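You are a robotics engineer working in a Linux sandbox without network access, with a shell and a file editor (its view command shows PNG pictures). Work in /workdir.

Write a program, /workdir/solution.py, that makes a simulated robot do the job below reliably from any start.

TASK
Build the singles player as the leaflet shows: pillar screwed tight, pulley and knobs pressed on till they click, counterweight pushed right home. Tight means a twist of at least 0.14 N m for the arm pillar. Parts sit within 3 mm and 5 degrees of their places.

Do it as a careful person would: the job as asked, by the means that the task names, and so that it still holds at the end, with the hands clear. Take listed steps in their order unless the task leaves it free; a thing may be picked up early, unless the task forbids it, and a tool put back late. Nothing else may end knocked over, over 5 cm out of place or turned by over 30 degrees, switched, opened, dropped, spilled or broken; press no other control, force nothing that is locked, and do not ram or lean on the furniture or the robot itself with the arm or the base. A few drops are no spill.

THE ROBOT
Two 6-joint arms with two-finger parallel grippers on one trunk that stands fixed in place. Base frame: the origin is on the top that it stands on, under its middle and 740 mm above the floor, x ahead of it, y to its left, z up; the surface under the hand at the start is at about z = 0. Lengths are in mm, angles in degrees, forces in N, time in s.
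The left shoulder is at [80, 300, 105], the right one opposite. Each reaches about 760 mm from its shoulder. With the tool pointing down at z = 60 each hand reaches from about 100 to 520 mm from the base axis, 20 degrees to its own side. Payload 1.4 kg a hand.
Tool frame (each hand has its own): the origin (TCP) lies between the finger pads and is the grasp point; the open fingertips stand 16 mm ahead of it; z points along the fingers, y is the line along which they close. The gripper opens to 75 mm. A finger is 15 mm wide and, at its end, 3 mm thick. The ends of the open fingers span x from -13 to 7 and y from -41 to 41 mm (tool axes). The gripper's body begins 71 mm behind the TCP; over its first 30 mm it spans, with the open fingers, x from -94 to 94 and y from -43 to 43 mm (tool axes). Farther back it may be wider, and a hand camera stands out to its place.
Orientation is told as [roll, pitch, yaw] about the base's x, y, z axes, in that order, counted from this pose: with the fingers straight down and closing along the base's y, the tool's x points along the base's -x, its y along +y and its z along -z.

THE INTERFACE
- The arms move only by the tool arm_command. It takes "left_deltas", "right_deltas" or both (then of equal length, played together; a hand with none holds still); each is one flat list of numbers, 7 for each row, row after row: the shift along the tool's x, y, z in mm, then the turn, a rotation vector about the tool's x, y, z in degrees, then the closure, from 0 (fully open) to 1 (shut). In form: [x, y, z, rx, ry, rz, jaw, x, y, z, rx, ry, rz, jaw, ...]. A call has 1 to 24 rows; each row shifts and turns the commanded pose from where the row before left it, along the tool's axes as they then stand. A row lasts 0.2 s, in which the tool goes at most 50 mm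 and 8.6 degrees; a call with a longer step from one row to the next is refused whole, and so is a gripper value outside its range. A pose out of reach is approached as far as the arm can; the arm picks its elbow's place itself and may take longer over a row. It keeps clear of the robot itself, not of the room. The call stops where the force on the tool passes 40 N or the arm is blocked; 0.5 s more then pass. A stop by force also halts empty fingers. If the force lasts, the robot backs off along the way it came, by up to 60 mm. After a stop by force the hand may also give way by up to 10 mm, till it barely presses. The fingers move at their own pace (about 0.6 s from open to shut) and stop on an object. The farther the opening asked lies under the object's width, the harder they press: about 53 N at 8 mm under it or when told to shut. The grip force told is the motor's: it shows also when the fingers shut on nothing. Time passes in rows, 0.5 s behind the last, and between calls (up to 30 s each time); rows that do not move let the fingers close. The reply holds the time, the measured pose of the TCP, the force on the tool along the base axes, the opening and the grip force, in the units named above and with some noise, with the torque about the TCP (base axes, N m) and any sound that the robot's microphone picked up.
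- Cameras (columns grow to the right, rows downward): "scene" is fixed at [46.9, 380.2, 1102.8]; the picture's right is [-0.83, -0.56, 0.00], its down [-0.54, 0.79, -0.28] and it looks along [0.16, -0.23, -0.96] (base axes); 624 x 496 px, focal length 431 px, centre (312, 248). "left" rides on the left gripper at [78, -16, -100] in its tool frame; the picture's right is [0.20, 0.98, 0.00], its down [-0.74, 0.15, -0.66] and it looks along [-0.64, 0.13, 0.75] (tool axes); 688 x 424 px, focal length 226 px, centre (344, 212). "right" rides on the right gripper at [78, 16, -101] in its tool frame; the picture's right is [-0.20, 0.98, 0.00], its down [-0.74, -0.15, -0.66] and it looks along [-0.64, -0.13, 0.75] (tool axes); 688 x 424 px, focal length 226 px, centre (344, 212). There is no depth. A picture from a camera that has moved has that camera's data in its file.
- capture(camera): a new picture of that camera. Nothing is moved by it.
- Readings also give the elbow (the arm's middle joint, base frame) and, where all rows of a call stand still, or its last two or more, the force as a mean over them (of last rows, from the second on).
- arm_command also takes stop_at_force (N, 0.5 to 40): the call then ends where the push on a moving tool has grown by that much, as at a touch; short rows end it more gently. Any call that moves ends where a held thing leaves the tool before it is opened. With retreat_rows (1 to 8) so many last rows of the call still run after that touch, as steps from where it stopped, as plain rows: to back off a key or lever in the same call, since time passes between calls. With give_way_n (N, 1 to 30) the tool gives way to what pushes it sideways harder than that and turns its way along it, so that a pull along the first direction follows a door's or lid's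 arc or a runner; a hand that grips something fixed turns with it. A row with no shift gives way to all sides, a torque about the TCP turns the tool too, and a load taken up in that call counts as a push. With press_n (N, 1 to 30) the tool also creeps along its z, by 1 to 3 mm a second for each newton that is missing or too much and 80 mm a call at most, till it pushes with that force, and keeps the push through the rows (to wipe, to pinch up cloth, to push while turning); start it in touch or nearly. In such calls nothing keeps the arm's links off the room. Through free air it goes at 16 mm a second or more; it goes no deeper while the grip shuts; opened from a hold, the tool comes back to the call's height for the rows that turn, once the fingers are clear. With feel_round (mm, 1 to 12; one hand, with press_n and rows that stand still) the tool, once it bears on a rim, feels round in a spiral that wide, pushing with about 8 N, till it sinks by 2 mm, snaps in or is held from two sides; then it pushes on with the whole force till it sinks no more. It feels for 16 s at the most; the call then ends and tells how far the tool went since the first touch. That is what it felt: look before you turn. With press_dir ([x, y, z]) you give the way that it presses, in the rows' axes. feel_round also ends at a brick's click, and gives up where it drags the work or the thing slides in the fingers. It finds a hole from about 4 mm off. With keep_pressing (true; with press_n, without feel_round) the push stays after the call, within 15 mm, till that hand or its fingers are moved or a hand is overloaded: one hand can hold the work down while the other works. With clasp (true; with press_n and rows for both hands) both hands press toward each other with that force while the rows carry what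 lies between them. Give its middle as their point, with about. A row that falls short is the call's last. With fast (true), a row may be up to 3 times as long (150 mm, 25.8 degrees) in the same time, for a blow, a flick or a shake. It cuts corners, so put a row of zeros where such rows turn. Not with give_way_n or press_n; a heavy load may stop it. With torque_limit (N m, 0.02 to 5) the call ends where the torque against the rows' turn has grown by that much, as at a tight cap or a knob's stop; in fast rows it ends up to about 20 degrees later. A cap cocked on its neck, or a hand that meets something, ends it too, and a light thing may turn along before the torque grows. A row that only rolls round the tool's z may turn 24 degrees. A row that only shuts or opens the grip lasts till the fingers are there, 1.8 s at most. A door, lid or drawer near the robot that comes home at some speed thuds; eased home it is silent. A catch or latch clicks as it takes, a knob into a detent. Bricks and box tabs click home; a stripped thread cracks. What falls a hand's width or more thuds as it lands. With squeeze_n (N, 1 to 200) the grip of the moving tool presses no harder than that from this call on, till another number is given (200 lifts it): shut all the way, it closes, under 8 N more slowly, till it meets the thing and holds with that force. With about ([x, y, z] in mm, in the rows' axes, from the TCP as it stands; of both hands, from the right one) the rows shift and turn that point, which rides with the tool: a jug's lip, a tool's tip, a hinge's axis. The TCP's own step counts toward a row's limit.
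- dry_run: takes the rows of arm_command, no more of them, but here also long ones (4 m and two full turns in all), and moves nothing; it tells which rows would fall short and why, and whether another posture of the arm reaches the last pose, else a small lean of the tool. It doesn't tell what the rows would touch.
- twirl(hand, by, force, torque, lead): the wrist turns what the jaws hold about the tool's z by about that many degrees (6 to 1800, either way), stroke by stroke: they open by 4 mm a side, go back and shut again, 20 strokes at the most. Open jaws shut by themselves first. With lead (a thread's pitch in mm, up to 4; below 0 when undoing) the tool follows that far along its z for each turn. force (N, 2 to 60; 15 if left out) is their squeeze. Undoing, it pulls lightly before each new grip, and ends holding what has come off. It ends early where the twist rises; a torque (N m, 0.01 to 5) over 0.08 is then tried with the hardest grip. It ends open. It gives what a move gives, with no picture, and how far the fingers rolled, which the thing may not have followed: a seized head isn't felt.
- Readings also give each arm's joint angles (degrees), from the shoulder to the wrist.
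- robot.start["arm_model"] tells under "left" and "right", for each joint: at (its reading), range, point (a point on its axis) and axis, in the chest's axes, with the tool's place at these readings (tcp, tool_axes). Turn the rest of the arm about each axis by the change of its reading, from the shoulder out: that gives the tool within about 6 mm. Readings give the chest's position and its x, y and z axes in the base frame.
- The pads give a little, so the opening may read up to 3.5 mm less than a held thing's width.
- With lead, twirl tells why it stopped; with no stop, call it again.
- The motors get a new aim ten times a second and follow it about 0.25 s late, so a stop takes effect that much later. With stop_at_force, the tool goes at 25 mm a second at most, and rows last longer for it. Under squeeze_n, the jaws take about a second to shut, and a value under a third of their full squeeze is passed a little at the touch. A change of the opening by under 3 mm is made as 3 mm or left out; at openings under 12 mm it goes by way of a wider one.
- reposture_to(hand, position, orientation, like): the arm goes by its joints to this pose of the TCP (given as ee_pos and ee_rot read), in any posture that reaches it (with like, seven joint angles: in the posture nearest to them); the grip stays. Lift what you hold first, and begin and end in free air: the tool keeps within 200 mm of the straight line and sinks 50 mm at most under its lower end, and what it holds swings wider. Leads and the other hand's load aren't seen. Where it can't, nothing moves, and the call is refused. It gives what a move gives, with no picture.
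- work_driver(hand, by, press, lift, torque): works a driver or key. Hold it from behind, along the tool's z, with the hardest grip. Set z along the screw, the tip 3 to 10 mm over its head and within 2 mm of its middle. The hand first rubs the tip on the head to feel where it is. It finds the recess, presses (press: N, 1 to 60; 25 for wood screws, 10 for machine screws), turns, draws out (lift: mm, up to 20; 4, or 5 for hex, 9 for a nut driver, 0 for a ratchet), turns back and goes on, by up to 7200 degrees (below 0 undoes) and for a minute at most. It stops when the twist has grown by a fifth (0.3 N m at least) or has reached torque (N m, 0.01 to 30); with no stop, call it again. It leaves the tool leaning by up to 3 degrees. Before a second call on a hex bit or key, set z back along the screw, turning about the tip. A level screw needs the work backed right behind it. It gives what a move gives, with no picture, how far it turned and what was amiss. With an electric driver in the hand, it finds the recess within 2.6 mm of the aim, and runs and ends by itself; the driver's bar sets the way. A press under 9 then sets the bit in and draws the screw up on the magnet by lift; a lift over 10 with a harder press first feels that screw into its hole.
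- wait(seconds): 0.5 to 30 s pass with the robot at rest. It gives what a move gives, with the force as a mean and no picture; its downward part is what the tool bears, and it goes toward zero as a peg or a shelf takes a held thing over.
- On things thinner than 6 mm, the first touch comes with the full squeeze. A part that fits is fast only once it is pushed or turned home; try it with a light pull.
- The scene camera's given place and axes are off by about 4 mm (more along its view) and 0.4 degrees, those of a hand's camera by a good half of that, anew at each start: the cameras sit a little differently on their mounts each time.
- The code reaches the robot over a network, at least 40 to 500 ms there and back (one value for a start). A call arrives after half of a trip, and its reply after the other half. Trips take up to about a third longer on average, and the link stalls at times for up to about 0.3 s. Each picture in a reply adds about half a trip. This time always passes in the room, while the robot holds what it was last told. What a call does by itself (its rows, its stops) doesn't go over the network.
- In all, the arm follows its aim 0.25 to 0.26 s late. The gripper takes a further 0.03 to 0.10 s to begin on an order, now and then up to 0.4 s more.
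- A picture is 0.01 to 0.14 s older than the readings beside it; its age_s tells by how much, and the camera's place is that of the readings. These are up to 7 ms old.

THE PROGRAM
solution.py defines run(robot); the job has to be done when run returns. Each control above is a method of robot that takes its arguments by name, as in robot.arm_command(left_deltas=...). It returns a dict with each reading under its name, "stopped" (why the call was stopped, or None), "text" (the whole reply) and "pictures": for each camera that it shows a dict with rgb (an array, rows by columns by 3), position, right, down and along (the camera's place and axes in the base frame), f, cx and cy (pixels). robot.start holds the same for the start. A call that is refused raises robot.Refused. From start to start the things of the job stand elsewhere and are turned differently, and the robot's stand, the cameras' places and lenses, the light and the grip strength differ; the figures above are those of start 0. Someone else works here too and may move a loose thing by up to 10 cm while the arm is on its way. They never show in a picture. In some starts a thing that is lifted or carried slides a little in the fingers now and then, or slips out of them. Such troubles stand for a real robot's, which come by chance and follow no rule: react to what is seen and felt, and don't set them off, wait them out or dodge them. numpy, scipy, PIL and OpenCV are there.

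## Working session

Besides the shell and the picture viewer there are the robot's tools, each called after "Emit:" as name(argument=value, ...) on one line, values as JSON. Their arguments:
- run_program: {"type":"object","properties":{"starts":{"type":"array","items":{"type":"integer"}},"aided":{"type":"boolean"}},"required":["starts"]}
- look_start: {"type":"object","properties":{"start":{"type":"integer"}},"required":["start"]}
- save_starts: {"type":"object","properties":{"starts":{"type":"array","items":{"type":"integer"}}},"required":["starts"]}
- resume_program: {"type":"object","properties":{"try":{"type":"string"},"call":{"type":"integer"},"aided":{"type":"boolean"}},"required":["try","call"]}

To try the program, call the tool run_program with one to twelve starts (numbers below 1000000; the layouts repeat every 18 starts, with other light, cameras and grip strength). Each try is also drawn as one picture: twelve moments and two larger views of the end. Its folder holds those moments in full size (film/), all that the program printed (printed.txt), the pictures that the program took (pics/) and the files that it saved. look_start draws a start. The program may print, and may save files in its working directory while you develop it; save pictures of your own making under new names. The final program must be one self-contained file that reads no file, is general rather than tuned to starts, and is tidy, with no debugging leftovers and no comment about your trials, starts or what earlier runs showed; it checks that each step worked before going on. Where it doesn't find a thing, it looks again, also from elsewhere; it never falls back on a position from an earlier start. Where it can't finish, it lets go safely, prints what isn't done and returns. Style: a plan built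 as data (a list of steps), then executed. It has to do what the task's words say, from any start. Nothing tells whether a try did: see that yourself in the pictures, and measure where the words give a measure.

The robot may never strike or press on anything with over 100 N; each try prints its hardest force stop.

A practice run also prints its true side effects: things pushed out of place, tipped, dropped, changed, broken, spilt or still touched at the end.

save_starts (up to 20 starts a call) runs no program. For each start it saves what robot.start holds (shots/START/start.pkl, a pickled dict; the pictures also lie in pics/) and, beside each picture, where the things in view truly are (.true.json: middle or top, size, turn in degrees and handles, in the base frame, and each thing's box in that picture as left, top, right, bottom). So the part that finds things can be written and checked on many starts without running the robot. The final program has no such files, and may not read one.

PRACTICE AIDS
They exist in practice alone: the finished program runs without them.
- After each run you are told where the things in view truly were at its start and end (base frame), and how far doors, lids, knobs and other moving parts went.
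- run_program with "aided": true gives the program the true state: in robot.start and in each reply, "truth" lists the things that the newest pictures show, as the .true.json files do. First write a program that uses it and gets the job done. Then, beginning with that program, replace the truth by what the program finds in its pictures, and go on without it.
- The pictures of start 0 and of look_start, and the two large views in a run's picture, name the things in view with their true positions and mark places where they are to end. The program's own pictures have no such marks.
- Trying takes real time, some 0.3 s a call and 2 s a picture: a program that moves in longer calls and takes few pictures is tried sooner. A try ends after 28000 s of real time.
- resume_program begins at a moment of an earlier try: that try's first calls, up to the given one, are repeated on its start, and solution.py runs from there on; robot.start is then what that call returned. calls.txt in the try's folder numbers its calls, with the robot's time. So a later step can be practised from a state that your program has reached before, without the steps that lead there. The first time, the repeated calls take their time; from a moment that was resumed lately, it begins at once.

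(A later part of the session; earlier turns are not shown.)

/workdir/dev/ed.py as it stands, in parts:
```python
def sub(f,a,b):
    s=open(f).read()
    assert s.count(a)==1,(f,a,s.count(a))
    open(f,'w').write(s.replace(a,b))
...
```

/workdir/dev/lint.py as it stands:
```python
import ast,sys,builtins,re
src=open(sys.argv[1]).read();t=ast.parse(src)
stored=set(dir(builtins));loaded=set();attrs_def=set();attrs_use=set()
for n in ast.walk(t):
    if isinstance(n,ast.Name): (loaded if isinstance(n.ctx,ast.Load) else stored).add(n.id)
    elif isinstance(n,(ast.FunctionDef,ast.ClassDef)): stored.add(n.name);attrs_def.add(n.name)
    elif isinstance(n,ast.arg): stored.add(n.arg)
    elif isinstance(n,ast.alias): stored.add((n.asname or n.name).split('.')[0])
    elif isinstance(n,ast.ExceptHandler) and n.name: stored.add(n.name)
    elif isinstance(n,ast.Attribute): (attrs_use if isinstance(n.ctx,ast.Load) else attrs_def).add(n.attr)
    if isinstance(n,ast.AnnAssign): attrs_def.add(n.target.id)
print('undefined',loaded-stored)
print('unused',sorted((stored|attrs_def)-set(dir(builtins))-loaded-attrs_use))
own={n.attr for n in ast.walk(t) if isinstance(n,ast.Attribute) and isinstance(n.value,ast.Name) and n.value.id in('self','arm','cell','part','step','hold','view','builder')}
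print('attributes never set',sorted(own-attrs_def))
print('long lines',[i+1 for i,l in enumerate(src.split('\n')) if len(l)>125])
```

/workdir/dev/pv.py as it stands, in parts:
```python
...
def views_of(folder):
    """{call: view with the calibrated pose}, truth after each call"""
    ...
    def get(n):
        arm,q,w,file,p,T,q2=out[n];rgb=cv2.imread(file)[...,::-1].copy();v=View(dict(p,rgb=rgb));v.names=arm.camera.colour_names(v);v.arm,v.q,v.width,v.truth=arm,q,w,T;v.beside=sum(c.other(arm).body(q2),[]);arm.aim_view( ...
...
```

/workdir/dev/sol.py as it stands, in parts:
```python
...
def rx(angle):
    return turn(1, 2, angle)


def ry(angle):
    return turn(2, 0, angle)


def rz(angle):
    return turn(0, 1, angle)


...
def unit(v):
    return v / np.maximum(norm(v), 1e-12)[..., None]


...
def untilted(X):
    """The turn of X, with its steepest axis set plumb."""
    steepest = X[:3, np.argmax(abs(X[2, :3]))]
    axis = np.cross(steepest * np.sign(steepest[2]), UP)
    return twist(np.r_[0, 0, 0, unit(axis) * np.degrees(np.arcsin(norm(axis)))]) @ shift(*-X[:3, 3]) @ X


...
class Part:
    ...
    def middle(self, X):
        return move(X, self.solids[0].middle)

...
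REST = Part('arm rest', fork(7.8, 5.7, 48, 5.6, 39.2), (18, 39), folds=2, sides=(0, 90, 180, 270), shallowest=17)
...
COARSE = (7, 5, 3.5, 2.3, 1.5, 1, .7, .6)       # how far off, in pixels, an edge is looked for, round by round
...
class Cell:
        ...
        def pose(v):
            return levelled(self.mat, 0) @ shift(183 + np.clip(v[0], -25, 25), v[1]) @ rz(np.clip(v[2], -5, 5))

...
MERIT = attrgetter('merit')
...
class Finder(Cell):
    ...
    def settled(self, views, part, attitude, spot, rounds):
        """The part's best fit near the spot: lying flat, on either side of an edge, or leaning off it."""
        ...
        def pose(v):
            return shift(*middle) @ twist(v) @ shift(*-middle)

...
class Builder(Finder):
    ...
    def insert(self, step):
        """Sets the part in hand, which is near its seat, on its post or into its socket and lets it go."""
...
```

View /workdir/dev/v.png

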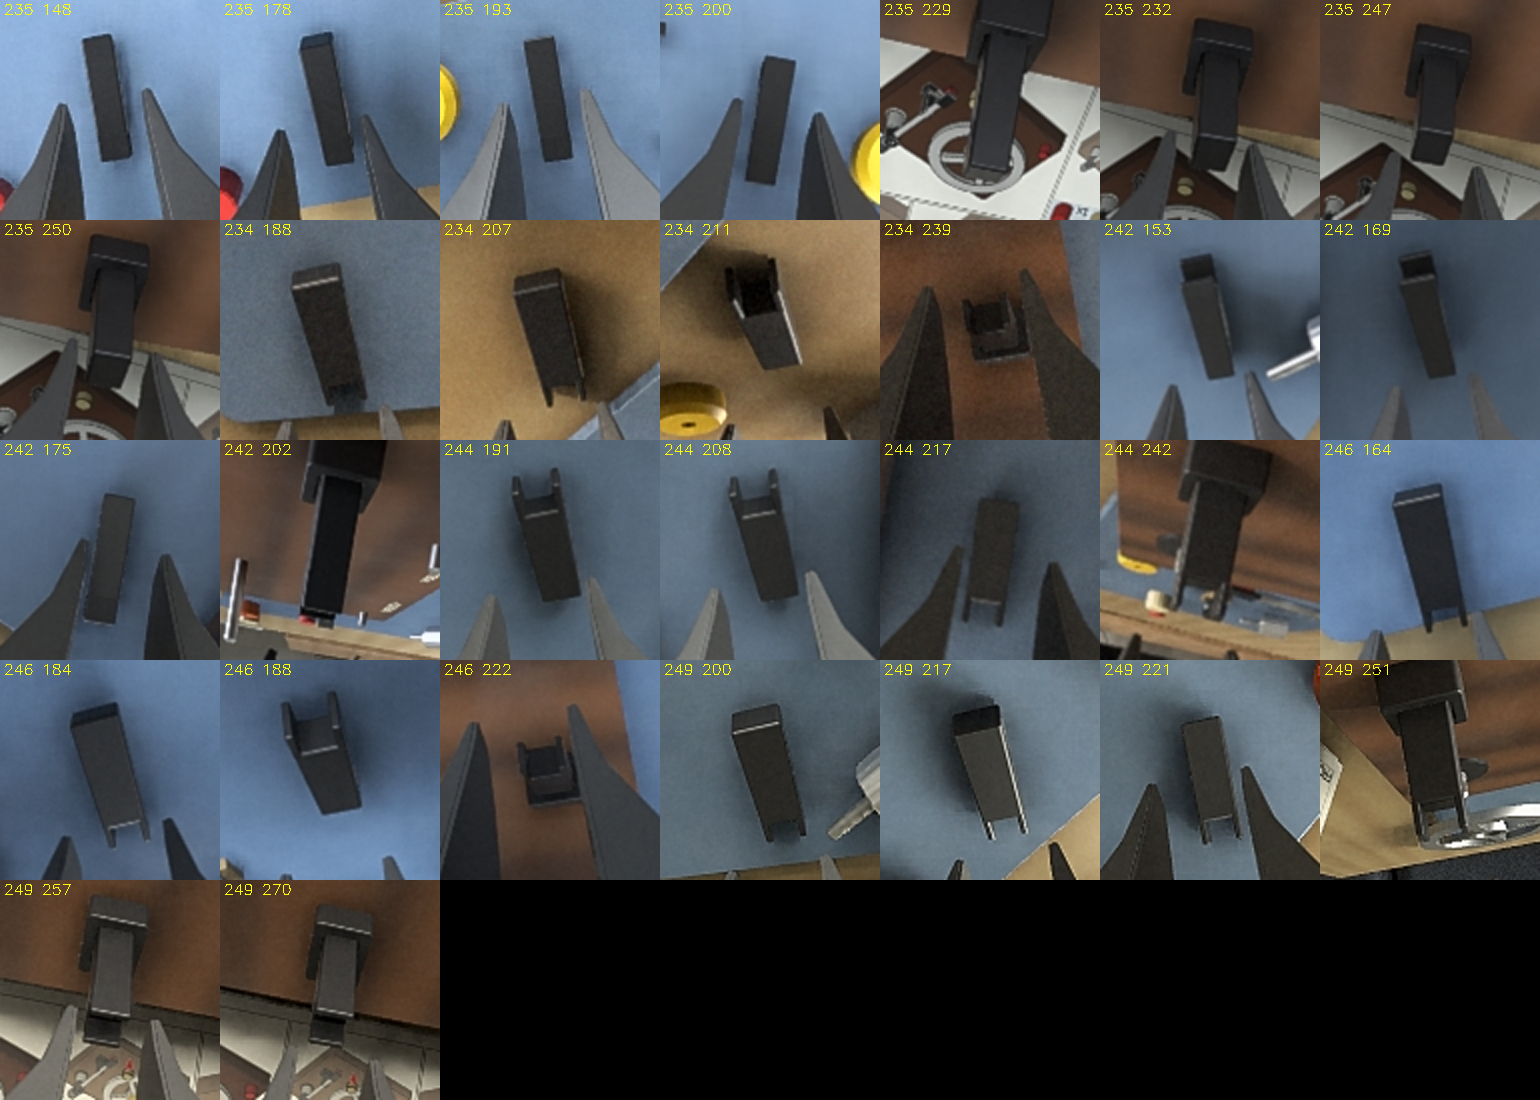

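```bash
cd /workdir/dev; cat > fk2.py <<'E'
from pv import *
import re
for s in (235,242,234,244,246,249):
    run=f'041_start{s}'; c,get,out,d=views_of(run); c.__class__=Builder
    log=open(f'/workdir/runs/{run}/log.txt').read().split('DROPPED')[1]
    for m in re.finditer(r'\[(\d+) t\d+\] (study|find) (?:arm )?rest (\d+)?.*?\[([^\]]*)\] (\d+)  TRUE \[(.*?)\] yaw (\S+)',log):
        n=int(m[1]); p=np.array(m[4].split(),float); t=np.array(m[6].split(','),float)
        ns=[k for k in sorted(out) if k<=n][-int(m[3] or 1):]; views=[get(k) for k in ns]
        att=ry(90) if round(p[2])%8==0 else rx(90)
        F=[c.settled(views,REST,rz(yaw)@att,p,COARSE) for yaw in range(0,360,30)]
        b=max(F,key=MERIT); o=max((f for f in F if f.pose[:3,2]@b.pose[:3,2]<-.8),key=MERIT)
        each=[round(c.settled([v],REST,untilted(b.pose),REST.middle(b.pose),COARSE).merit-c.settled([v],REST,untilted(o.pose),REST.middle(o.pose),COARSE).merit,2) for v in views]
        thr=[round(abs(unit(v.eye-p)@b.pose[:3,1]),2) for v in views]
        right=(REST.middle(b.pose)-t)@b.pose[:3,2]<(REST.middle(o.pose)-t)@o.pose[:3,2]
        print(s,n,m[2],'narrow' if att[2,0] else 'wide','best',round(b.merit,2),'flip',round(o.merit,2),'right' if right else 'WRONG',np.array(each),'through',np.array(thr))
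E
export OMP_NUM_THREADS=1 OPENBLAS_NUM_THREADS=1; python3 fk2.py
```

```text
235 140 find narrow best 0.83 flip 0.8 right [0.03 0.05 0.04] through [0.47 0.39 0.31]
235 148 study narrow best 0.86 flip 0.83 WRONG [0.04] through [0.09]
235 178 study narrow best 0.84 flip 0.83 right [0.01] through [0.09]
235 193 study narrow best 0.89 flip 0.89 right [0.] through [0.05]
235 200 study narrow best 0.84 flip 0.83 right [0.01] through [0.11]
242 140 find narrow best 0.77 flip 0.73 WRONG [0.05 0.01 0.06] through [0.58 0.24 0.37]
242 153 study narrow best 0.78 flip 0.77 right [0.01] through [0.08]
242 169 study narrow best 0.74 flip 0.73 right [0.02] through [0.1]
242 175 study narrow best 0.82 flip 0.82 WRONG [0.] through [0.07]
234 140 find wide best 0.78 flip 0.7 WRONG [0.08 0.08 0.13] through [0.83 0.72 0.85]
234 188 study wide best 0.75 flip 0.62 right [0.13] through [0.86]
234 207 study wide best 0.85 flip 0.68 right [0.17] through [0.86]
234 211 study wide best 0.78 flip 0.72 right [0.06] through [0.51]
244 139 find wide best 0.78 flip 0.6 right [0.2  0.18 0.17 0.12] through [1.   0.89 0.94 0.94]
244 191 study wide best 0.79 flip 0.67 right [0.12] through [0.81]
244 208 study wide best 0.79 flip 0.67 right [0.12] through [0.8]
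244 217 study wide best 0.75 flip 0.6 right [0.15] through [0.99]
246 134 find wide best 0.83 flip 0.69 WRONG [0.11 0.14 0.18] through [0.84 0.73 0.9 ]
246 164 study wide best 0.84 flip 0.63 right [0.21] through [0.91]
246 184 study wide best 0.82 flip 0.62 right [0.2] through [0.91]
246 188 study wide best 0.78 flip 0.67 right [0.11] through [0.53]
249 138 find wide best 0.8 flip 0.71 WRONG [0.09 0.16 0.13] through [0.8  0.8  0.75]
249 200 study wide best 0.81 flip 0.61 right [0.2] through [0.81]
249 217 study wide best 0.85 flip 0.67 right [0.18] through [0.8]
249 221 study wide best 0.83 flip 0.64 right [0.19] through [0.99]
```

```bash
cd /workdir; ls; cat build.sh; grep -n "rival" src/f_find.py
```

```text
__pycache__
build.sh
dev
pics
runs
shots
solution.py
src
start0
#!/bin/bash
# usage: build.sh [dev add-on files]
cd /workdir; cat src/[a-z]_*.py > dev/sol.py; cat dev/sol.py "$@" > solution.py; cat dev/sol.py dev/hook.py > dev/solh.py; python3 -m py_compile solution.py; wc -l dev/sol.py
255:                rival = max((self.settled(views, part, rz(yaw) @ way, spot, COARSE)
257:                best = rival if rival.merit > best.merit + .02 else best
```

```bash
cd /workdir; sed -n 150,300p src/f_find.py
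```

```text
        if min(solid.gap(middle) for solid in self.things(part)) < -3:
            return 1.
        low = dots[dots[:, 2] < MAT_TOP - 2]
        amiss = self.on_mat(low).max() if len(low) else -self.on_mat(middle)
        plainer = X[2, 2] < -.5 and part is ADAPTER     # upside down it has fewer edges to show, so it fits too easily
        return .04 * np.clip(amiss - 1, 0, 5) + .03 * (X[2, 2] < .5) + .1 * plainer

    def settled(self, views, part, attitude, spot, rounds):
        """The part's best fit near the spot: lying flat, on either side of an edge, or leaning off it."""
        X, screens = self.laid(part, attitude, spot), self.things(part)

        def tried(start, spread, handicap=0.):
            seen = fit(views, part.solids, start, spread, None, rounds, screens, .02)
            Y = shift(z=part.lowest(start) - part.lowest(seen.pose)) @ seen.pose
            return Find(self.rated(views, part, seen, screens) - self.unlikeliness(part, Y) - handicap, Y, seen.support)

        floors = np.unique(self.ground(circle(7, 0, 6) + part.middle(X)))
        flat = max((tried(shift(z=floor - part.lowest(X)) @ X, (6, 6, .5, .05, .05, 10)) for floor in floors), key=MERIT)
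        leaning = [self.propped(part, Y) for Y in (X, flat.pose)]
        return max([flat, *(tried(Y, (6, 6, 2.5, 6, 6, 10), .03) for Y in leaning if norm(Y[2, :3] - X[2, :3]) > .02)],
                   key=MERIT)

    def perched(self, views, part, X, spread):
        """The part's best fit near X if it rests on other things, at whatever height and slant."""
        things = self.things(part)
        seen = fit(views, part.solids, X, spread, screens=things, swell=.005)
        gap = Obstacles([TABLE, *placed(MAT, self.mat), *things]).room(placed(part.solids, seen.pose), 9, -9)
        return Find((self.rated(views, part, seen, things) - .04) * (abs(gap) < 7), seen.pose, seen.support)

    @staticmethod
    def by_colour(views, part, X):
        """The pose near X, free in all directions, that matches the part's colours best."""
        solids, middle = placed(part.solids, X), part.middle(X)
        points, colours, weights = samples(solids, np.arange(part.lowest(X) + 2, dots_of(solids)[:, 2].max(), 3))

        def pose(v):
            return shift(*middle) @ twist(v) @ shift(*-middle)

        def score(v):
            pixels = [np.clip(view.pixels(move(pose(v), points)), 0, view.size - 1).round().astype(int) for view in views]
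            return sum(LIKENESS[view.names[at[:, 1], at[:, 0]], colours] @ weights for view, at in zip(views, pixels))

        return pose(best_of(score, (0, 0, 15, 0, 0, 0), (25, 25, 15, 12, 12, 30), 14, 300)) @ X

    def nearest_views(self, views, point):
        showing = [view for view in views if view.sees(point[None], self.things())[0]]
        return sorted(showing, key=lambda view: norm(view.eye - point))[:4]

    def find(self, part, views, chart, hint=None):
        """The best of the fits at the places that the chart suggests; the weight is first looked for in its cradle."""
        best, places = Find(0., None, 0.), chart.guesses(part)
        cradle = [(levelled(self.mat, 0) @ ry(90), move(self.mat, CRADLE[0].centre))]
        for place in [cradle] * (part is WEIGHT) + places:
            nearest = self.nearest_views(views, part.middle(self.laid(part, *place[0])))
            found = max((self.settled(nearest, part, *guess, COARSE[2:6]) for guess in place), key=MERIT)
            best = max(best, found._replace(merit=found.merit - .12 * (len(nearest) < 2)), key=MERIT)
            if best.merit > (PLAUSIBLE if place is cradle else SURE):
                return best
        starts = [place[0] for place in places[:4]] + [(way, hint) for way in part.attitudes()[:2] if hint is not None]
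        for X in (self.laid(part, *start) for start in starts if best.merit < PLAUSIBLE + .1):
            nearest = self.nearest_views(views, part.middle(X) + 40 * UP)
            best = max(best, self.perched(nearest, part, self.by_colour(nearest, part, X), (6, 6, 6, 6, 6, 8)), key=MERIT)
        return best

    def seek(self, parts, around=None, known=(), mirages=()):
        """Looks for these parts, the large ones first: round the given point, and then all over the table.

        Mirages are places that are known to deceive.
        """
        for reach in [160] * (around is not None) + [None]:
            spots = self.open_spots()
            spots = spots[norm(spots - around * (1, 1, 0)) < reach] if reach else spots
            views, known = [*known, *self.survey(spots, known)], ()
            chart = Chart(self, views, spots)
            chart.blank([solid for part, X in self.loose.items() for solid in placed(part.solids, X)])
            chart.blank([rod(40, 0, 80, at=shift(*spot[:2])) for spot in mirages])
            for part in sorted(parts, key=SEARCH_ORDER.index):
                merit, X, _ = self.find(part, views, chart, around)
                if merit > PLAUSIBLE:
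                    self.loose[part] = X
                    chart.blank(placed(part.solids, X))
            parts = [part for part in parts if part not in self.loose]
            if not parts:
                break

    def right_way_round(self, view, part, X):
        """X, or X turned end for end if the picture plainly shows on which end the part's blind bore opens."""
        for pose, other in itertools.permutations((X, X @ part.flip)):
            darkness = view.darkness(pose, self.things(part))
            if darkness is not None and abs(darkness - .15) > .08:
                return pose if darkness > .15 else other
        return X

    def study(self, views, part):
        """Corrects a loose part's pose by close pictures; the worse it fits, the more widely it is tried."""
        X = self.loose[part]
        attitude, spot = untilted(X), part.middle(X)
        best = self.settled(views, part, attitude, spot, COARSE)
        if not self.lies_low(part, X):
            best = max(best, self.perched(views, part, X, (5, 5, 2.5, 3, 3, 5)), key=MERIT)
        if best.merit < SURE:
            best = max(best, *(self.settled(views, part, attitude, spot + way, FINE[1:]) for way in circle(3.5, 0, 6)),
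                       key=MERIT)
        for ways, wanted in (([attitude], 1 if part is REST else SURE - .04), (part.attitudes(), SURE - .08)):
            if best.merit < wanted:
                rival = max((self.settled(views, part, rz(yaw) @ way, spot, COARSE)
                             for way in ways for yaw in part.yaws(way, 30)), key=MERIT)
                best = rival if rival.merit > best.merit + .02 else best
        screens = self.things(part)
        seen = fit(views[-1:], part.solids, best.pose, (2, 2, .2, .1, .1, 2), None, FINE[1:], screens, .02)
        merit = self.rated(views[-1:], part, seen, screens) - .02
        if merit < PLAUSIBLE and (seen.support < .6 or merit < .4):        # shiny metal shows little colour
            raise Astray(f'the {part.name} is not where it was')
        self.loose[part] = self.right_way_round(views[-1], part, seen.pose) if part.blind else seen.pose
```

```bash
cd /workdir; cat dev/ed.py; python3 - <<'E'
import sys; sys.path.insert(0,'dev')
from ed import *
sub(F, """                best = rival if rival.merit > best.merit + .02 else best
""", """                end_for_end = part is REST and rival.pose[:3, 2] @ best.pose[:3, 2] < -.5
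                best = rival if rival.merit > best.merit + (.05 if end_for_end else .02) else best
""")
E
./build.sh; python3 dev/lint.py dev/sol.py; cmp solution.py dev/sol.py; diff solution.py dev/clean_037.py
```

```text
def sub(f,a,b):
    s=open(f).read()
    assert s.count(a)==1,(f,a,s.count(a))
    open(f,'w').write(s.replace(a,b))
A,B,C,D,E,F,G,H=['/workdir/src/'+n+'.py' for n in 'a_geom b_kit c_sight d_arm e_cell f_find g_plan h_job'.split()]
L='/workdir/dev/log.py'
2294 dev/sol.py
undefined set()
unused ['_']
attributes never set ['LEVELS', 'PITCH']
long lines []
335d334
<     shallowest: float = 14.  # how far short of its axis the TCP may stay; on what is round the tips must pass it
383c382
< REST = Part('arm rest', fork(7.8, 5.7, 48, 5.6, 39.2), (18, 39), folds=2, sides=(0, 90, 180, 270), shallowest=17)
---
> REST = Part('arm rest', fork(7.8, 5.7, 48, 5.6, 39.2), (18, 39), folds=2, sides=(0, 90, 180, 270))
1516,1517c1515
<                 end_for_end = part is REST and rival.pose[:3, 2] @ best.pose[:3, 2] < -.5
<                 best = rival if rival.merit > best.merit + (.05 if end_for_end else .02) else best
---
>                 best = rival if rival.merit > best.merit + .02 else best
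1543c1541
<     for height, depth in itertools.product((.5, .6, .7, .8), np.arange(5, part.shallowest + .1, .5)):
---
>     for height, depth in itertools.product((.5, .6, .7, .8), np.arange(5, 14.1, .5)):
1801d1798
< LAG = 8.            # the most that friction alone holds a sinking hand back
1937,1944c1934
<         """Lines the open fingers up over a part and lowers them round it.
< 
<         If they are held up on the way they go no further: an arm that leans on an edge springs down as it slips off.
<         """
<         def above():
<             return (arm.tool() - goal)[2, 3]
< 
<         arm.settle(shift(z=above()) @ goal, 2.5)
---
>         """Lowers the open fingers round a part."""
1946,1947c1936
<         if above() < 12 + LAG:
<             arm.glide(goal, 5)
---
>         arm.glide(goal, 5)
1949,1952c1938,1941
<             if 4 < above() < LAG:
<                 arm.nudge(shift(z=2) @ goal)
<         if above() > 4:
<             raise Trouble('the fingers have come down on something')
---
>             if arm.tool()[2, 3] - goal[2, 3] < 4:
>                 return
>             arm.nudge(shift(z=2) @ goal)
>         raise Trouble('the fingers have come down on something')
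```

Emit:
run_program(starts=[264,265,266,267,268,269,270,271,272,273,274,275], aided=false)

```text
start 264: the program ran to its end; ended at 1225 s after 724 calls; force stops 0; side effects: none; picture: runs/042_start264/film.png
truly, at the start (base frame, mm): walnut plinth middle [340.0, 160.0, 51.0], turned -90.0 degrees; brass bearing middle [212.0, 358.0, 13.0], turned 37.0 degrees; platter hub middle [214.0, 434.0, 18.0], turned 106.0 degrees; idler wheel middle [136.0, -60.0, 9.0], turned 37.0 degrees; spoked platter middle [423.0, 462.0, 13.0], turned 87.0 degrees; arm rest middle [450.0, -185.0, 32.0], turned -90.0 degrees; tone arm middle [491.0, 103.0, 19.0], turned 179.0 degrees; counterweight middle [355.0, -115.0, 23.0], turned -90.0 degrees; motor pulley middle [267.0, 529.0, 16.0], turned -126.0 degrees; arm pillar middle [429.0, -66.0, 21.0], turned -131.0 degrees; speed knob middle [392.0, -223.0, 17.0], turned 83.0 degrees; volume knob middle [329.0, -240.0, 17.0], turned 126.0 degrees; blue work mat middle [355.0, 160.0, 7.0], turned -90.0 degrees; singles player leaflet middle [636.0, 189.0, 133.0], turned -92.0 degrees
truly, at the end (base frame, mm): walnut plinth middle [340.0, 160.0, 51.0], turned -90.0 degrees; idler wheel middle [376.0, 229.0, 55.0], turned 126.0 degrees; spoked platter middle [345.0, 199.0, 71.0], turned 90.0 degrees; singles adapter middle [345.0, 198.0, 83.0], turned -108.0 degrees; arm rest middle [308.0, 60.0, 70.0], turned -91.0 degrees; tone arm middle [341.0, 56.0, 89.0], turned -91.0 degrees; counterweight middle [424.0, 60.0, 90.0], turned -91.0 degrees; arm pillar middle [398.0, 60.0, 75.0], turned -144.0 degrees; speed knob middle [254.0, 272.0, 56.0], turned -173.0 degrees; volume knob middle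 [256.0, 115.0, 56.0], turned 171.0 degrees; blue work mat middle [355.0, 160.0, 7.0], turned -90.0 degrees

start 265: the program ran to its end; ended at 1145 s after 672 calls; force stops 0; side effects: none; picture: runs/042_start265/film.png
truly, at the start (base frame, mm): walnut plinth middle [357.0, 252.0, 51.0], turned -11.0 degrees; idler wheel middle [206.0, -48.0, 17.0], turned -10.0 degrees; spoked platter middle [368.0, 565.0, 13.0], turned 89.0 degrees; singles adapter middle [152.0, 73.0, 7.0], turned -145.0 degrees; arm rest middle [451.0, -89.0, 32.0], turned -90.0 degrees; tone arm middle [359.0, 56.0, 19.0], turned -90.0 degrees; counterweight middle [356.0, -19.0, 23.0], turned -90.0 degrees; motor pulley middle [54.0, 543.0, 8.0], turned 23.0 degrees; arm pillar middle [479.0, -46.0, 21.0], turned 91.0 degrees; speed knob middle [416.0, -89.0, 17.0], turned 135.0 degrees; volume knob middle [316.0, -89.0, 17.0], turned -90.0 degrees; blue work mat middle [355.0, 256.0, 7.0], turned -90.0 degrees; singles player leaflet middle [636.0, 270.0, 133.0], turned -88.0 degrees
truly, at the end (base frame, mm): walnut plinth middle [358.0, 252.0, 51.0], turned -11.0 degrees; brass bearing middle [322.0, 264.0, 51.0], turned -154.0 degrees; platter hub middle [321.0, 264.0, 66.0], turned -48.0 degrees; idler wheel middle [296.0, 300.0, 55.0], turned -6.0 degrees; spoked platter middle [321.0, 264.0, 71.0], turned 79.0 degrees; singles adapter middle [322.0, 263.0, 83.0], turned -81.0 degrees; arm rest middle [451.0, 202.0, 70.0], turned -11.0 degrees; tone arm middle [461.0, 233.0, 89.0], turned -11.0 degrees; counterweight middle [471.0, 315.0, 90.0], turned -11.0 degrees; arm pillar middle [467.0, 290.0, 75.0], turned 23.0 degrees; speed knob middle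 [232.0, 188.0, 56.0], turned 169.0 degrees; volume knob middle [387.0, 161.0, 56.0], turned -57.0 degrees; blue work mat middle [356.0, 256.0, 7.0], turned -90.0 degrees

start 266: the program ran to its end; ended at 1415 s after 820 calls; force stops 0; side effects: none; picture: runs/042_start266/film.png
truly, at the start (base frame, mm): walnut plinth middle [372.0, 258.0, 51.0], turned -169.0 degrees; platter hub middle [235.0, 559.0, 18.0], turned 52.0 degrees; idler wheel middle [216.0, -102.0, 17.0], turned 156.0 degrees; spoked platter middle [409.0, 607.0, 13.0], turned 64.0 degrees; singles adapter middle [151.0, -14.0, 7.0], turned -118.0 degrees; arm rest middle [450.0, -85.0, 32.0], turned -90.0 degrees; tone arm middle [358.0, 61.0, 19.0], turned -90.0 degrees; counterweight middle [355.0, -15.0, 23.0], turned -90.0 degrees; arm pillar middle [419.0, 3.0, 21.0], turned -43.0 degrees; speed knob middle [387.0, -100.0, 17.0], turned 12.0 degrees; volume knob middle [310.0, -116.0, 17.0], turned 82.0 degrees; blue work mat middle [355.0, 260.0, 7.0], turned -90.0 degrees; singles player leaflet middle [635.0, 260.0, 133.0], turned -90.0 degrees
truly, at the end (base frame, mm): walnut plinth middle [372.0, 258.0, 51.0], turned -170.0 degrees; platter hub middle [411.0, 260.0, 66.0], turned -14.0 degrees; idler wheel middle [446.0, 235.0, 55.0], turned -166.0 degrees; spoked platter middle [410.0, 261.0, 71.0], turned 10.0 degrees; singles adapter middle [411.0, 260.0, 83.0], turned -47.0 degrees; arm rest middle [269.0, 271.0, 70.0], turned 10.0 degrees; tone arm middle [270.0, 239.0, 89.0], turned -170.0 degrees; counterweight middle [289.0, 159.0, 90.0], turned -170.0 degrees; arm pillar middle [284.0, 183.0, 75.0], turned -149.0 degrees; speed knob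 middle [467.0, 363.0, 56.0], turned 83.0 degrees; volume knob middle [313.0, 333.0, 56.0], turned 149.0 degrees; blue work mat middle [355.0, 260.0, 7.0], turned -90.0 degrees

start 267: the program ran to its end; ended at 1176 s after 683 calls; force stops 0; side effects: none; picture: runs/042_start267/film.png
truly, at the start (base frame, mm): walnut plinth middle [370.0, 135.0, 51.0], turned 0.0 degrees; brass bearing middle [207.0, 278.0, 13.0], turned -3.0 degrees; platter hub middle [251.0, 387.0, 18.0], turned -176.0 degrees; idler wheel middle [228.0, -154.0, 17.0], turned 100.0 degrees; spoked platter middle [468.0, 530.0, 13.0], turned 149.0 degrees; singles adapter middle [111.0, 138.0, 7.0], turned -62.0 degrees; arm rest middle [455.0, -163.0, 32.0], turned -90.0 degrees; tone arm middle [313.0, -20.0, 19.0], turned -96.0 degrees; counterweight middle [360.0, -93.0, 23.0], turned -90.0 degrees; motor pulley middle [104.0, 459.0, 8.0], turned -18.0 degrees; arm pillar middle [469.0, -120.0, 21.0], turned 120.0 degrees; speed knob middle [386.0, -134.0, 17.0], turned -135.0 degrees; volume knob middle [340.0, -217.0, 17.0], turned 124.0 degrees; blue work mat middle [361.0, 182.0, 7.0], turned -90.0 degrees; singles player leaflet middle [643.0, 50.0, 133.0], turned -91.0 degrees
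truly, at the end (base frame, mm): walnut plinth middle [370.0, 135.0, 51.0], turned 0.0 degrees; platter hub middle [332.0, 140.0, 66.0], turned 124.0 degrees; idler wheel middle [300.0, 170.0, 55.0], turned 147.0 degrees; spoked platter middle [331.0, 141.0, 71.0], turned 90.0 degrees; singles adapter middle [332.0, 140.0, 83.0], turned -31.0 degrees; arm rest middle [471.0, 104.0, 70.0], turned 1.0 degrees; tone arm middle [476.0, 137.0, 89.0], turned 2.0 degrees; counterweight middle [469.0, 219.0, 90.0], turned 2.0 degrees; arm pillar middle [469.0, 194.0, 75.0], turned 84.0 degrees; speed knob middle [258.0, 48.0, 56.0], turned -104.0 degrees; volume knob middle [415.0, 51.0, 56.0], turned -176.0 degrees; blue work mat middle [361.0, 182.0, 7.0], turned -90.0 degrees

start 268: the program ran to its end; ended at 1431 s after 1012 calls; force stops 0; side effects: none; picture: runs/042_start268/film.png
truly, at the start (base frame, mm): walnut plinth middle [340.0, 260.0, 51.0], turned -90.0 degrees; platter hub middle [181.0, 326.0, 15.0], turned 108.0 degrees; idler wheel middle [121.0, 108.0, 9.0], turned 153.0 degrees; spoked platter middle [415.0, 609.0, 13.0], turned 52.0 degrees; singles adapter middle [208.0, 30.0, 15.0], turned -113.0 degrees; arm rest middle [450.0, -85.0, 32.0], turned -90.0 degrees; tone arm middle [358.0, 61.0, 19.0], turned -90.0 degrees; counterweight middle [355.0, -15.0, 23.0], turned -90.0 degrees; motor pulley middle [76.0, 494.0, 8.0], turned -102.0 degrees; arm pillar middle [482.0, -6.0, 21.0], turned -19.0 degrees; speed knob middle [400.0, -126.0, 17.0], turned -78.0 degrees; volume knob middle [337.0, -115.0, 17.0], turned -59.0 degrees; blue work mat middle [355.0, 260.0, 7.0], turned -90.0 degrees; singles player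 leaflet middle [632.0, 252.0, 133.0], turned -92.0 degrees
truly, at the end (base frame, mm): walnut plinth middle [341.0, 260.0, 51.0], turned -90.0 degrees; platter hub middle [345.0, 298.0, 66.0], turned 150.0 degrees; idler wheel middle [376.0, 329.0, 55.0], turned -117.0 degrees; spoked platter middle [345.0, 298.0, 71.0], turned 0.0 degrees; singles adapter middle [345.0, 298.0, 83.0], turned -54.0 degrees; arm rest middle [309.0, 160.0, 70.0], turned -90.0 degrees; tone arm middle [342.0, 156.0, 89.0], turned -90.0 degrees; counterweight middle [424.0, 160.0, 90.0], turned -90.0 degrees; arm pillar middle [399.0, 160.0, 75.0], turned -9.0 degrees; speed knob middle [255.0, 372.0, 56.0], turned -63.0 degrees; volume knob middle [257.0, 215.0, 56.0], turned 2.0 degrees; blue work mat middle [355.0, 260.0, 7.0], turned -90.0 degrees

start 269: the program ran to its end; ended at 1255 s after 696 calls; force stops 0; side effects: none; picture: runs/042_start269/film.png
truly, at the start (base frame, mm): walnut plinth middle [290.0, 110.0, 51.0], turned -90.0 degrees; brass bearing middle [88.0, 48.0, 5.0], turned 43.0 degrees; platter hub middle [169.0, 387.0, 18.0], turned -38.0 degrees; idler wheel middle [59.0, -99.0, 9.0], turned 146.0 degrees; spoked platter middle [337.0, 413.0, 13.0], turned 159.0 degrees; singles adapter middle [102.0, -25.0, 7.0], turned 95.0 degrees; arm rest middle [400.0, -235.0, 32.0], turned -90.0 degrees; tone arm middle [308.0, -89.0, 19.0], turned -90.0 degrees; counterweight middle [305.0, -165.0, 23.0], turned -90.0 degrees; motor pulley middle [190.0, 451.0, 16.0], turned -37.0 degrees; arm pillar middle [407.0, -144.0, 21.0], turned 63.0 degrees; speed knob middle [351.0, -210.0, 17.0], turned -90.0 degrees; volume knob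 middle [283.0, -270.0, 17.0], turned -136.0 degrees; blue work mat middle [305.0, 110.0, 7.0], turned -90.0 degrees; singles player leaflet middle [583.0, 135.0, 133.0], turned -92.0 degrees
truly, at the end (base frame, mm): walnut plinth middle [290.0, 110.0, 51.0], turned -90.0 degrees; platter hub middle [295.0, 148.0, 66.0], turned -129.0 degrees; idler wheel middle [326.0, 179.0, 55.0], turned -79.0 degrees; spoked platter middle [295.0, 148.0, 71.0], turned 180.0 degrees; singles adapter middle [295.0, 148.0, 83.0], turned 141.0 degrees; arm rest middle [258.0, 10.0, 70.0], turned -89.0 degrees; tone arm middle [291.0, 6.0, 89.0], turned -90.0 degrees; motor pulley middle [344.0, 197.0, 56.0], turned -92.0 degrees; arm pillar middle [348.0, 10.0, 75.0], turned -18.0 degrees; speed knob middle [204.0, 222.0, 56.0], turned 0.0 degrees

start 270: the program ran to its end; ended at 1106 s after 731 calls; force stops 0; side effects: none; picture: runs/042_start270/film.png
truly, at the start (base frame, mm): walnut plinth middle [340.0, 160.0, 51.0], turned -90.0 degrees; brass bearing middle [196.0, 175.0, 11.0], turned 63.0 degrees; platter hub middle [140.0, 534.0, 10.0], turned -26.0 degrees; idler wheel middle [207.0, -134.0, 17.0], turned 159.0 degrees; spoked platter middle [418.0, 526.0, 13.0], turned 24.0 degrees; singles adapter middle [146.0, 47.0, 7.0], turned -59.0 degrees; arm rest middle [450.0, -185.0, 32.0], turned -90.0 degrees; tone arm middle [358.0, -39.0, 19.0], turned -90.0 degrees; counterweight middle [355.0, -115.0, 23.0], turned -90.0 degrees; motor pulley middle [190.0, 457.0, 8.0], turned -87.0 degrees; arm pillar middle [492.0, -108.0, 21.0], turned 32.0 degrees; speed knob middle [337.0, -229.0, 17.0], turned -25.0 degrees; volume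 knob middle [287.0, -237.0, 17.0], turned 62.0 degrees; blue work mat middle [355.0, 160.0, 7.0], turned -90.0 degrees; singles player leaflet middle [644.0, 170.0, 133.0], turned -90.0 degrees
truly, at the end (base frame, mm): walnut plinth middle [340.0, 160.0, 51.0], turned -90.0 degrees; platter hub middle [345.0, 198.0, 66.0], turned -117.0 degrees; idler wheel middle [377.0, 229.0, 55.0], turned -97.0 degrees; spoked platter middle [345.0, 199.0, 71.0], turned 0.0 degrees; singles adapter middle [345.0, 198.0, 83.0], turned 2.0 degrees; arm rest middle [308.0, 59.0, 71.0], turned -90.0 degrees; tone arm middle [341.0, 54.0, 89.0], turned -88.0 degrees; counterweight middle [423.0, 61.0, 90.0], turned -88.0 degrees; motor pulley middle [395.0, 247.0, 56.0], turned -86.0 degrees; arm pillar middle [398.0, 60.0, 75.0], turned -48.0 degrees; speed knob middle [254.0, 272.0, 56.0], turned 78.0 degrees; volume knob middle [256.0, 115.0, 56.0], turned 107.0 degrees; blue work mat middle [355.0, 160.0, 7.0], turned -90.0 degrees

start 271: the program ran to its end; ended at 1218 s after 764 calls; force stops 0; side effects: none; picture: runs/042_start271/film.png
truly, at the start (base frame, mm): walnut plinth middle [360.0, 252.0, 51.0], turned 10.0 degrees; brass bearing middle [112.0, 415.0, 5.0], turned -161.0 degrees; platter hub middle [148.0, 536.0, 10.0], turned 19.0 degrees; idler wheel middle [146.0, -56.0, 9.0], turned -134.0 degrees; spoked platter middle [393.0, 615.0, 13.0], turned 178.0 degrees; singles adapter middle [236.0, -54.0, 15.0], turned 39.0 degrees; arm rest middle [450.0, -85.0, 32.0], turned -90.0 degrees; tone arm middle [358.0, 61.0, 19.0], turned -90.0 degrees; counterweight middle [355.0, -15.0, 23.0], turned -90.0 degrees; motor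 pulley middle [269.0, 595.0, 16.0], turned -109.0 degrees; arm pillar middle [491.0, 22.0, 21.0], turned 170.0 degrees; speed knob middle [387.0, -129.0, 17.0], turned -100.0 degrees; volume knob middle [338.0, -107.0, 17.0], turned 48.0 degrees; blue work mat middle [355.0, 260.0, 7.0], turned -90.0 degrees; singles player leaflet middle [639.0, 277.0, 133.0], turned -90.0 degrees
truly, at the end (base frame, mm): walnut plinth middle [360.0, 252.0, 51.0], turned 10.0 degrees; idler wheel middle [286.0, 276.0, 55.0], turned -94.0 degrees; spoked platter middle [322.0, 250.0, 71.0], turned 100.0 degrees; singles adapter middle [322.0, 251.0, 83.0], turned 95.0 degrees; arm rest middle [465.0, 237.0, 70.0], turned 10.0 degrees; tone arm middle [463.0, 271.0, 89.0], turned 10.0 degrees; counterweight middle [445.0, 351.0, 90.0], turned 10.0 degrees; arm pillar middle [449.0, 326.0, 75.0], turned 104.0 degrees; speed knob middle [265.0, 148.0, 56.0], turned -59.0 degrees; volume knob middle [419.0, 177.0, 56.0], turned 87.0 degrees; blue work mat middle [355.0, 260.0, 7.0], turned -90.0 degrees

start 272: the program ran to its end; ended at 1121 s after 726 calls; force stops 0; side effects: none; picture: runs/042_start272/film.png
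truly, at the start (base frame, mm): walnut plinth middle [290.0, -190.0, 51.0], turned -90.0 degrees; brass bearing middle [64.0, 72.0, 5.0], turned -5.0 degrees; platter hub middle [40.0, -159.0, 10.0], turned 174.0 degrees; idler wheel middle [182.0, -450.0, 17.0], turned -2.0 degrees; spoked platter middle [340.0, 103.0, 13.0], turned -54.0 degrees; singles adapter middle [-28.0, -349.0, 7.0], turned 111.0 degrees; arm rest middle [400.0, -535.0, 32.0], turned -90.0 degrees; tone arm middle [308.0, -389.0, 19.0], turned -90.0 degrees; counterweight middle [305.0, -465.0, 23.0], turned -90.0 degrees; motor pulley middle [157.0, 124.0, 16.0], turned -91.0 degrees; arm pillar middle [451.0, -459.0, 21.0], turned -139.0 degrees; speed knob middle [359.0, -527.0, 17.0], turned -34.0 degrees; volume knob middle [269.0, -518.0, 17.0], turned 19.0 degrees
truly, at the end (base frame, mm): walnut plinth middle [290.0, -190.0, 51.0], turned -90.0 degrees; platter hub middle [295.0, -151.0, 66.0], turned 127.0 degrees; idler wheel middle [326.0, -120.0, 55.0], turned 72.0 degrees; spoked platter middle [295.0, -151.0, 71.0], turned -90.0 degrees; singles adapter middle [295.0, -152.0, 83.0], turned 158.0 degrees; arm rest middle [258.0, -290.0, 70.0], turned -90.0 degrees; tone arm middle [291.0, -294.0, 89.0], turned -90.0 degrees; counterweight middle [373.0, -289.0, 90.0], turned -90.0 degrees; arm pillar middle [348.0, -290.0, 75.0], turned -109.0 degrees; volume knob middle [206.0, -235.0, 56.0], turned 125.0 degrees; blue work mat middle [305.0, -190.0, 7.0], turned -90.0 degrees

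start 273: the program ran to its end; ended at 1390 s after 1055 calls; force stops 0; side effects: none; picture: runs/042_start273/film.png
truly, at the start (base frame, mm): walnut plinth middle [277.0, 135.0, 51.0], turned 167.0 degrees; brass bearing middle [141.0, 356.0, 10.0], turned -169.0 degrees; platter hub middle [216.0, 367.0, 18.0], turned -124.0 degrees; idler wheel middle [220.0, -204.0, 17.0], turned 6.0 degrees; spoked platter middle [401.0, 446.0, 13.0], turned -70.0 degrees; singles adapter middle [162.0, -80.0, 15.0], turned 154.0 degrees; arm rest middle [400.0, -235.0, 32.0], turned -90.0 degrees; tone arm middle [308.0, -89.0, 19.0], turned -90.0 degrees; counterweight middle [305.0, -165.0, 23.0], turned -90.0 degrees; motor pulley middle [138.0, 464.0, 8.0], turned 88.0 degrees; arm pillar middle [447.0, -153.0, 21.0], turned 72.0 degrees; speed knob middle [424.0, -271.0, 17.0], turned -89.0 degrees; volume knob middle [286.0, -288.0, 17.0], turned 103.0 degrees; blue work mat middle [305.0, 110.0, 7.0], turned -90.0 degrees; singles player leaflet middle [582.0, 97.0, 133.0], turned -89.0 degrees
truly, at the end (base frame, mm): walnut plinth middle [278.0, 135.0, 51.0], turned 167.0 degrees; platter hub middle [314.0, 121.0, 66.0], turned 165.0 degrees; idler wheel middle [337.0, 84.0, 55.0], turned 142.0 degrees; spoked platter middle [314.0, 121.0, 71.0], turned -103.0 degrees; singles adapter middle [314.0, 121.0, 83.0], turned -174.0 degrees; tone arm middle [176.0, 158.0, 89.0], turned 167.0 degrees; counterweight middle [162.0, 76.0, 90.0], turned 167.0 degrees; motor pulley middle [350.0, 62.0, 56.0], turned -130.0 degrees; arm pillar middle [167.0, 101.0, 75.0], turned -151.0 degrees; speed knob middle [407.0, 193.0, 56.0], turned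 -11.0 degrees; volume knob middle [253.0, 227.0, 56.0], turned 119.0 degrees; blue work mat middle [306.0, 110.0, 7.0], turned -90.0 degrees

start 274: the program ran to its end; ended at 1099 s after 719 calls; force stops 0; side effects: none; picture: runs/042_start274/film.png
truly, at the start (base frame, mm): walnut plinth middle [369.0, 141.0, 51.0], turned -84.0 degrees; brass bearing middle [99.0, 168.0, 5.0], turned 172.0 degrees; platter hub middle [148.0, 386.0, 10.0], turned 161.0 degrees; idler wheel middle [189.0, -157.0, 13.0], turned -165.0 degrees; spoked platter middle [439.0, 520.0, 13.0], turned 73.0 degrees; singles adapter middle [125.0, 28.0, 7.0], turned 151.0 degrees; arm rest middle [450.0, -185.0, 32.0], turned -90.0 degrees; tone arm middle [358.0, -39.0, 19.0], turned -90.0 degrees; counterweight middle [355.0, -115.0, 23.0], turned -90.0 degrees; motor pulley middle [271.0, 532.0, 16.0], turned -161.0 degrees; arm pillar middle [489.0, -135.0, 21.0], turned 57.0 degrees; speed knob middle [373.0, -235.0, 17.0], turned 126.0 degrees; volume knob middle [323.0, -162.0, 17.0], turned -177.0 degrees; blue work mat middle [355.0, 160.0, 7.0], turned -90.0 degrees; singles player leaflet middle [637.0, 169.0, 133.0], turned -91.0 degrees
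truly, at the end (base frame, mm): walnut plinth middle [369.0, 141.0, 51.0], turned -84.0 degrees; idler wheel middle [398.0, 214.0, 55.0], turned 33.0 degrees; spoked platter middle [369.0, 180.0, 71.0], turned 6.0 degrees; singles adapter middle [370.0, 180.0, 83.0], turned -158.0 degrees; arm rest middle [348.0, 39.0, 70.0], turned -83.0 degrees; tone arm middle [382.0, 37.0, 89.0], turned -84.0 degrees; counterweight middle [463.0, 51.0, 90.0], turned -83.0 degrees; arm pillar middle [438.0, 48.0, 75.0], turned -57.0 degrees; speed knob middle [272.0, 243.0, 56.0], turned 132.0 degrees; volume knob middle [291.0, 88.0, 56.0], turned -156.0 degrees; blue work mat middle [355.0, 160.0, 7.0], turned -90.0 degrees

start 275: the program ran to its end; ended at 1123 s after 671 calls; force stops 0; side effects: none; picture: runs/042_start275/film.png
truly, at the start (base frame, mm): walnut plinth middle [314.0, -37.0, 51.0], turned -78.0 degrees; brass bearing middle [258.0, 185.0, 13.0], turned -105.0 degrees; platter hub middle [90.0, 64.0, 10.0], turned -160.0 degrees; idler wheel middle [252.0, -335.0, 17.0], turned -138.0 degrees; spoked platter middle [396.0, 292.0, 13.0], turned 88.0 degrees; singles adapter middle [216.0, -268.0, 15.0], turned -84.0 degrees; arm rest middle [450.0, -385.0, 32.0], turned -90.0 degrees; tone arm middle [358.0, -240.0, 19.0], turned -90.0 degrees; counterweight middle [355.0, -315.0, 23.0], turned -90.0 degrees; motor pulley middle [242.0, 232.0, 16.0], turned -60.0 degrees; arm pillar middle [466.0, -346.0, 21.0], turned 165.0 degrees; speed knob middle [368.0, -429.0, 17.0], turned 135.0 degrees; volume knob middle [315.0, -385.0, 17.0], turned -90.0 degrees; blue work mat middle [355.0, -40.0, 7.0], turned -90.0 degrees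; singles player leaflet middle [637.0, 0.0, 133.0], turned -89.0 degrees
truly, at the end (base frame, mm): walnut plinth middle [314.0, -37.0, 51.0], turned -78.0 degrees; platter hub middle [311.0, 1.0, 66.0], turned 164.0 degrees; idler wheel middle [335.0, 38.0, 55.0], turned -37.0 degrees; spoked platter middle [310.0, 2.0, 71.0], turned 12.0 degrees; singles adapter middle [311.0, 1.0, 83.0], turned -13.0 degrees; arm rest middle [303.0, -141.0, 70.0], turned -78.0 degrees; tone arm middle [336.0, -140.0, 89.0], turned -78.0 degrees; counterweight middle [416.0, -118.0, 90.0], turned -78.0 degrees; arm pillar middle [391.0, -123.0, 75.0], turned -93.0 degrees; speed knob middle [207.0, 55.0, 56.0], turned -123.0 degrees; volume knob middle [241.0, -99.0, 56.0], turned -34.0 degrees
```

```bash
cd /workdir; cmp solution.py dev/sol.py && echo clean; for d in runs/042_start*; do echo "== $d"; cat $d/printed.txt | head -20; done; ls runs/042_start264
```

```text
clean
== runs/042_start264
== runs/042_start265
== runs/042_start266
== runs/042_start267
== runs/042_start268
== runs/042_start269
== runs/042_start270
== runs/042_start271
== runs/042_start272
== runs/042_start273
== runs/042_start274
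== runs/042_start275
calls.txt
film
film.png
pics
printed.txt
solution.py
```

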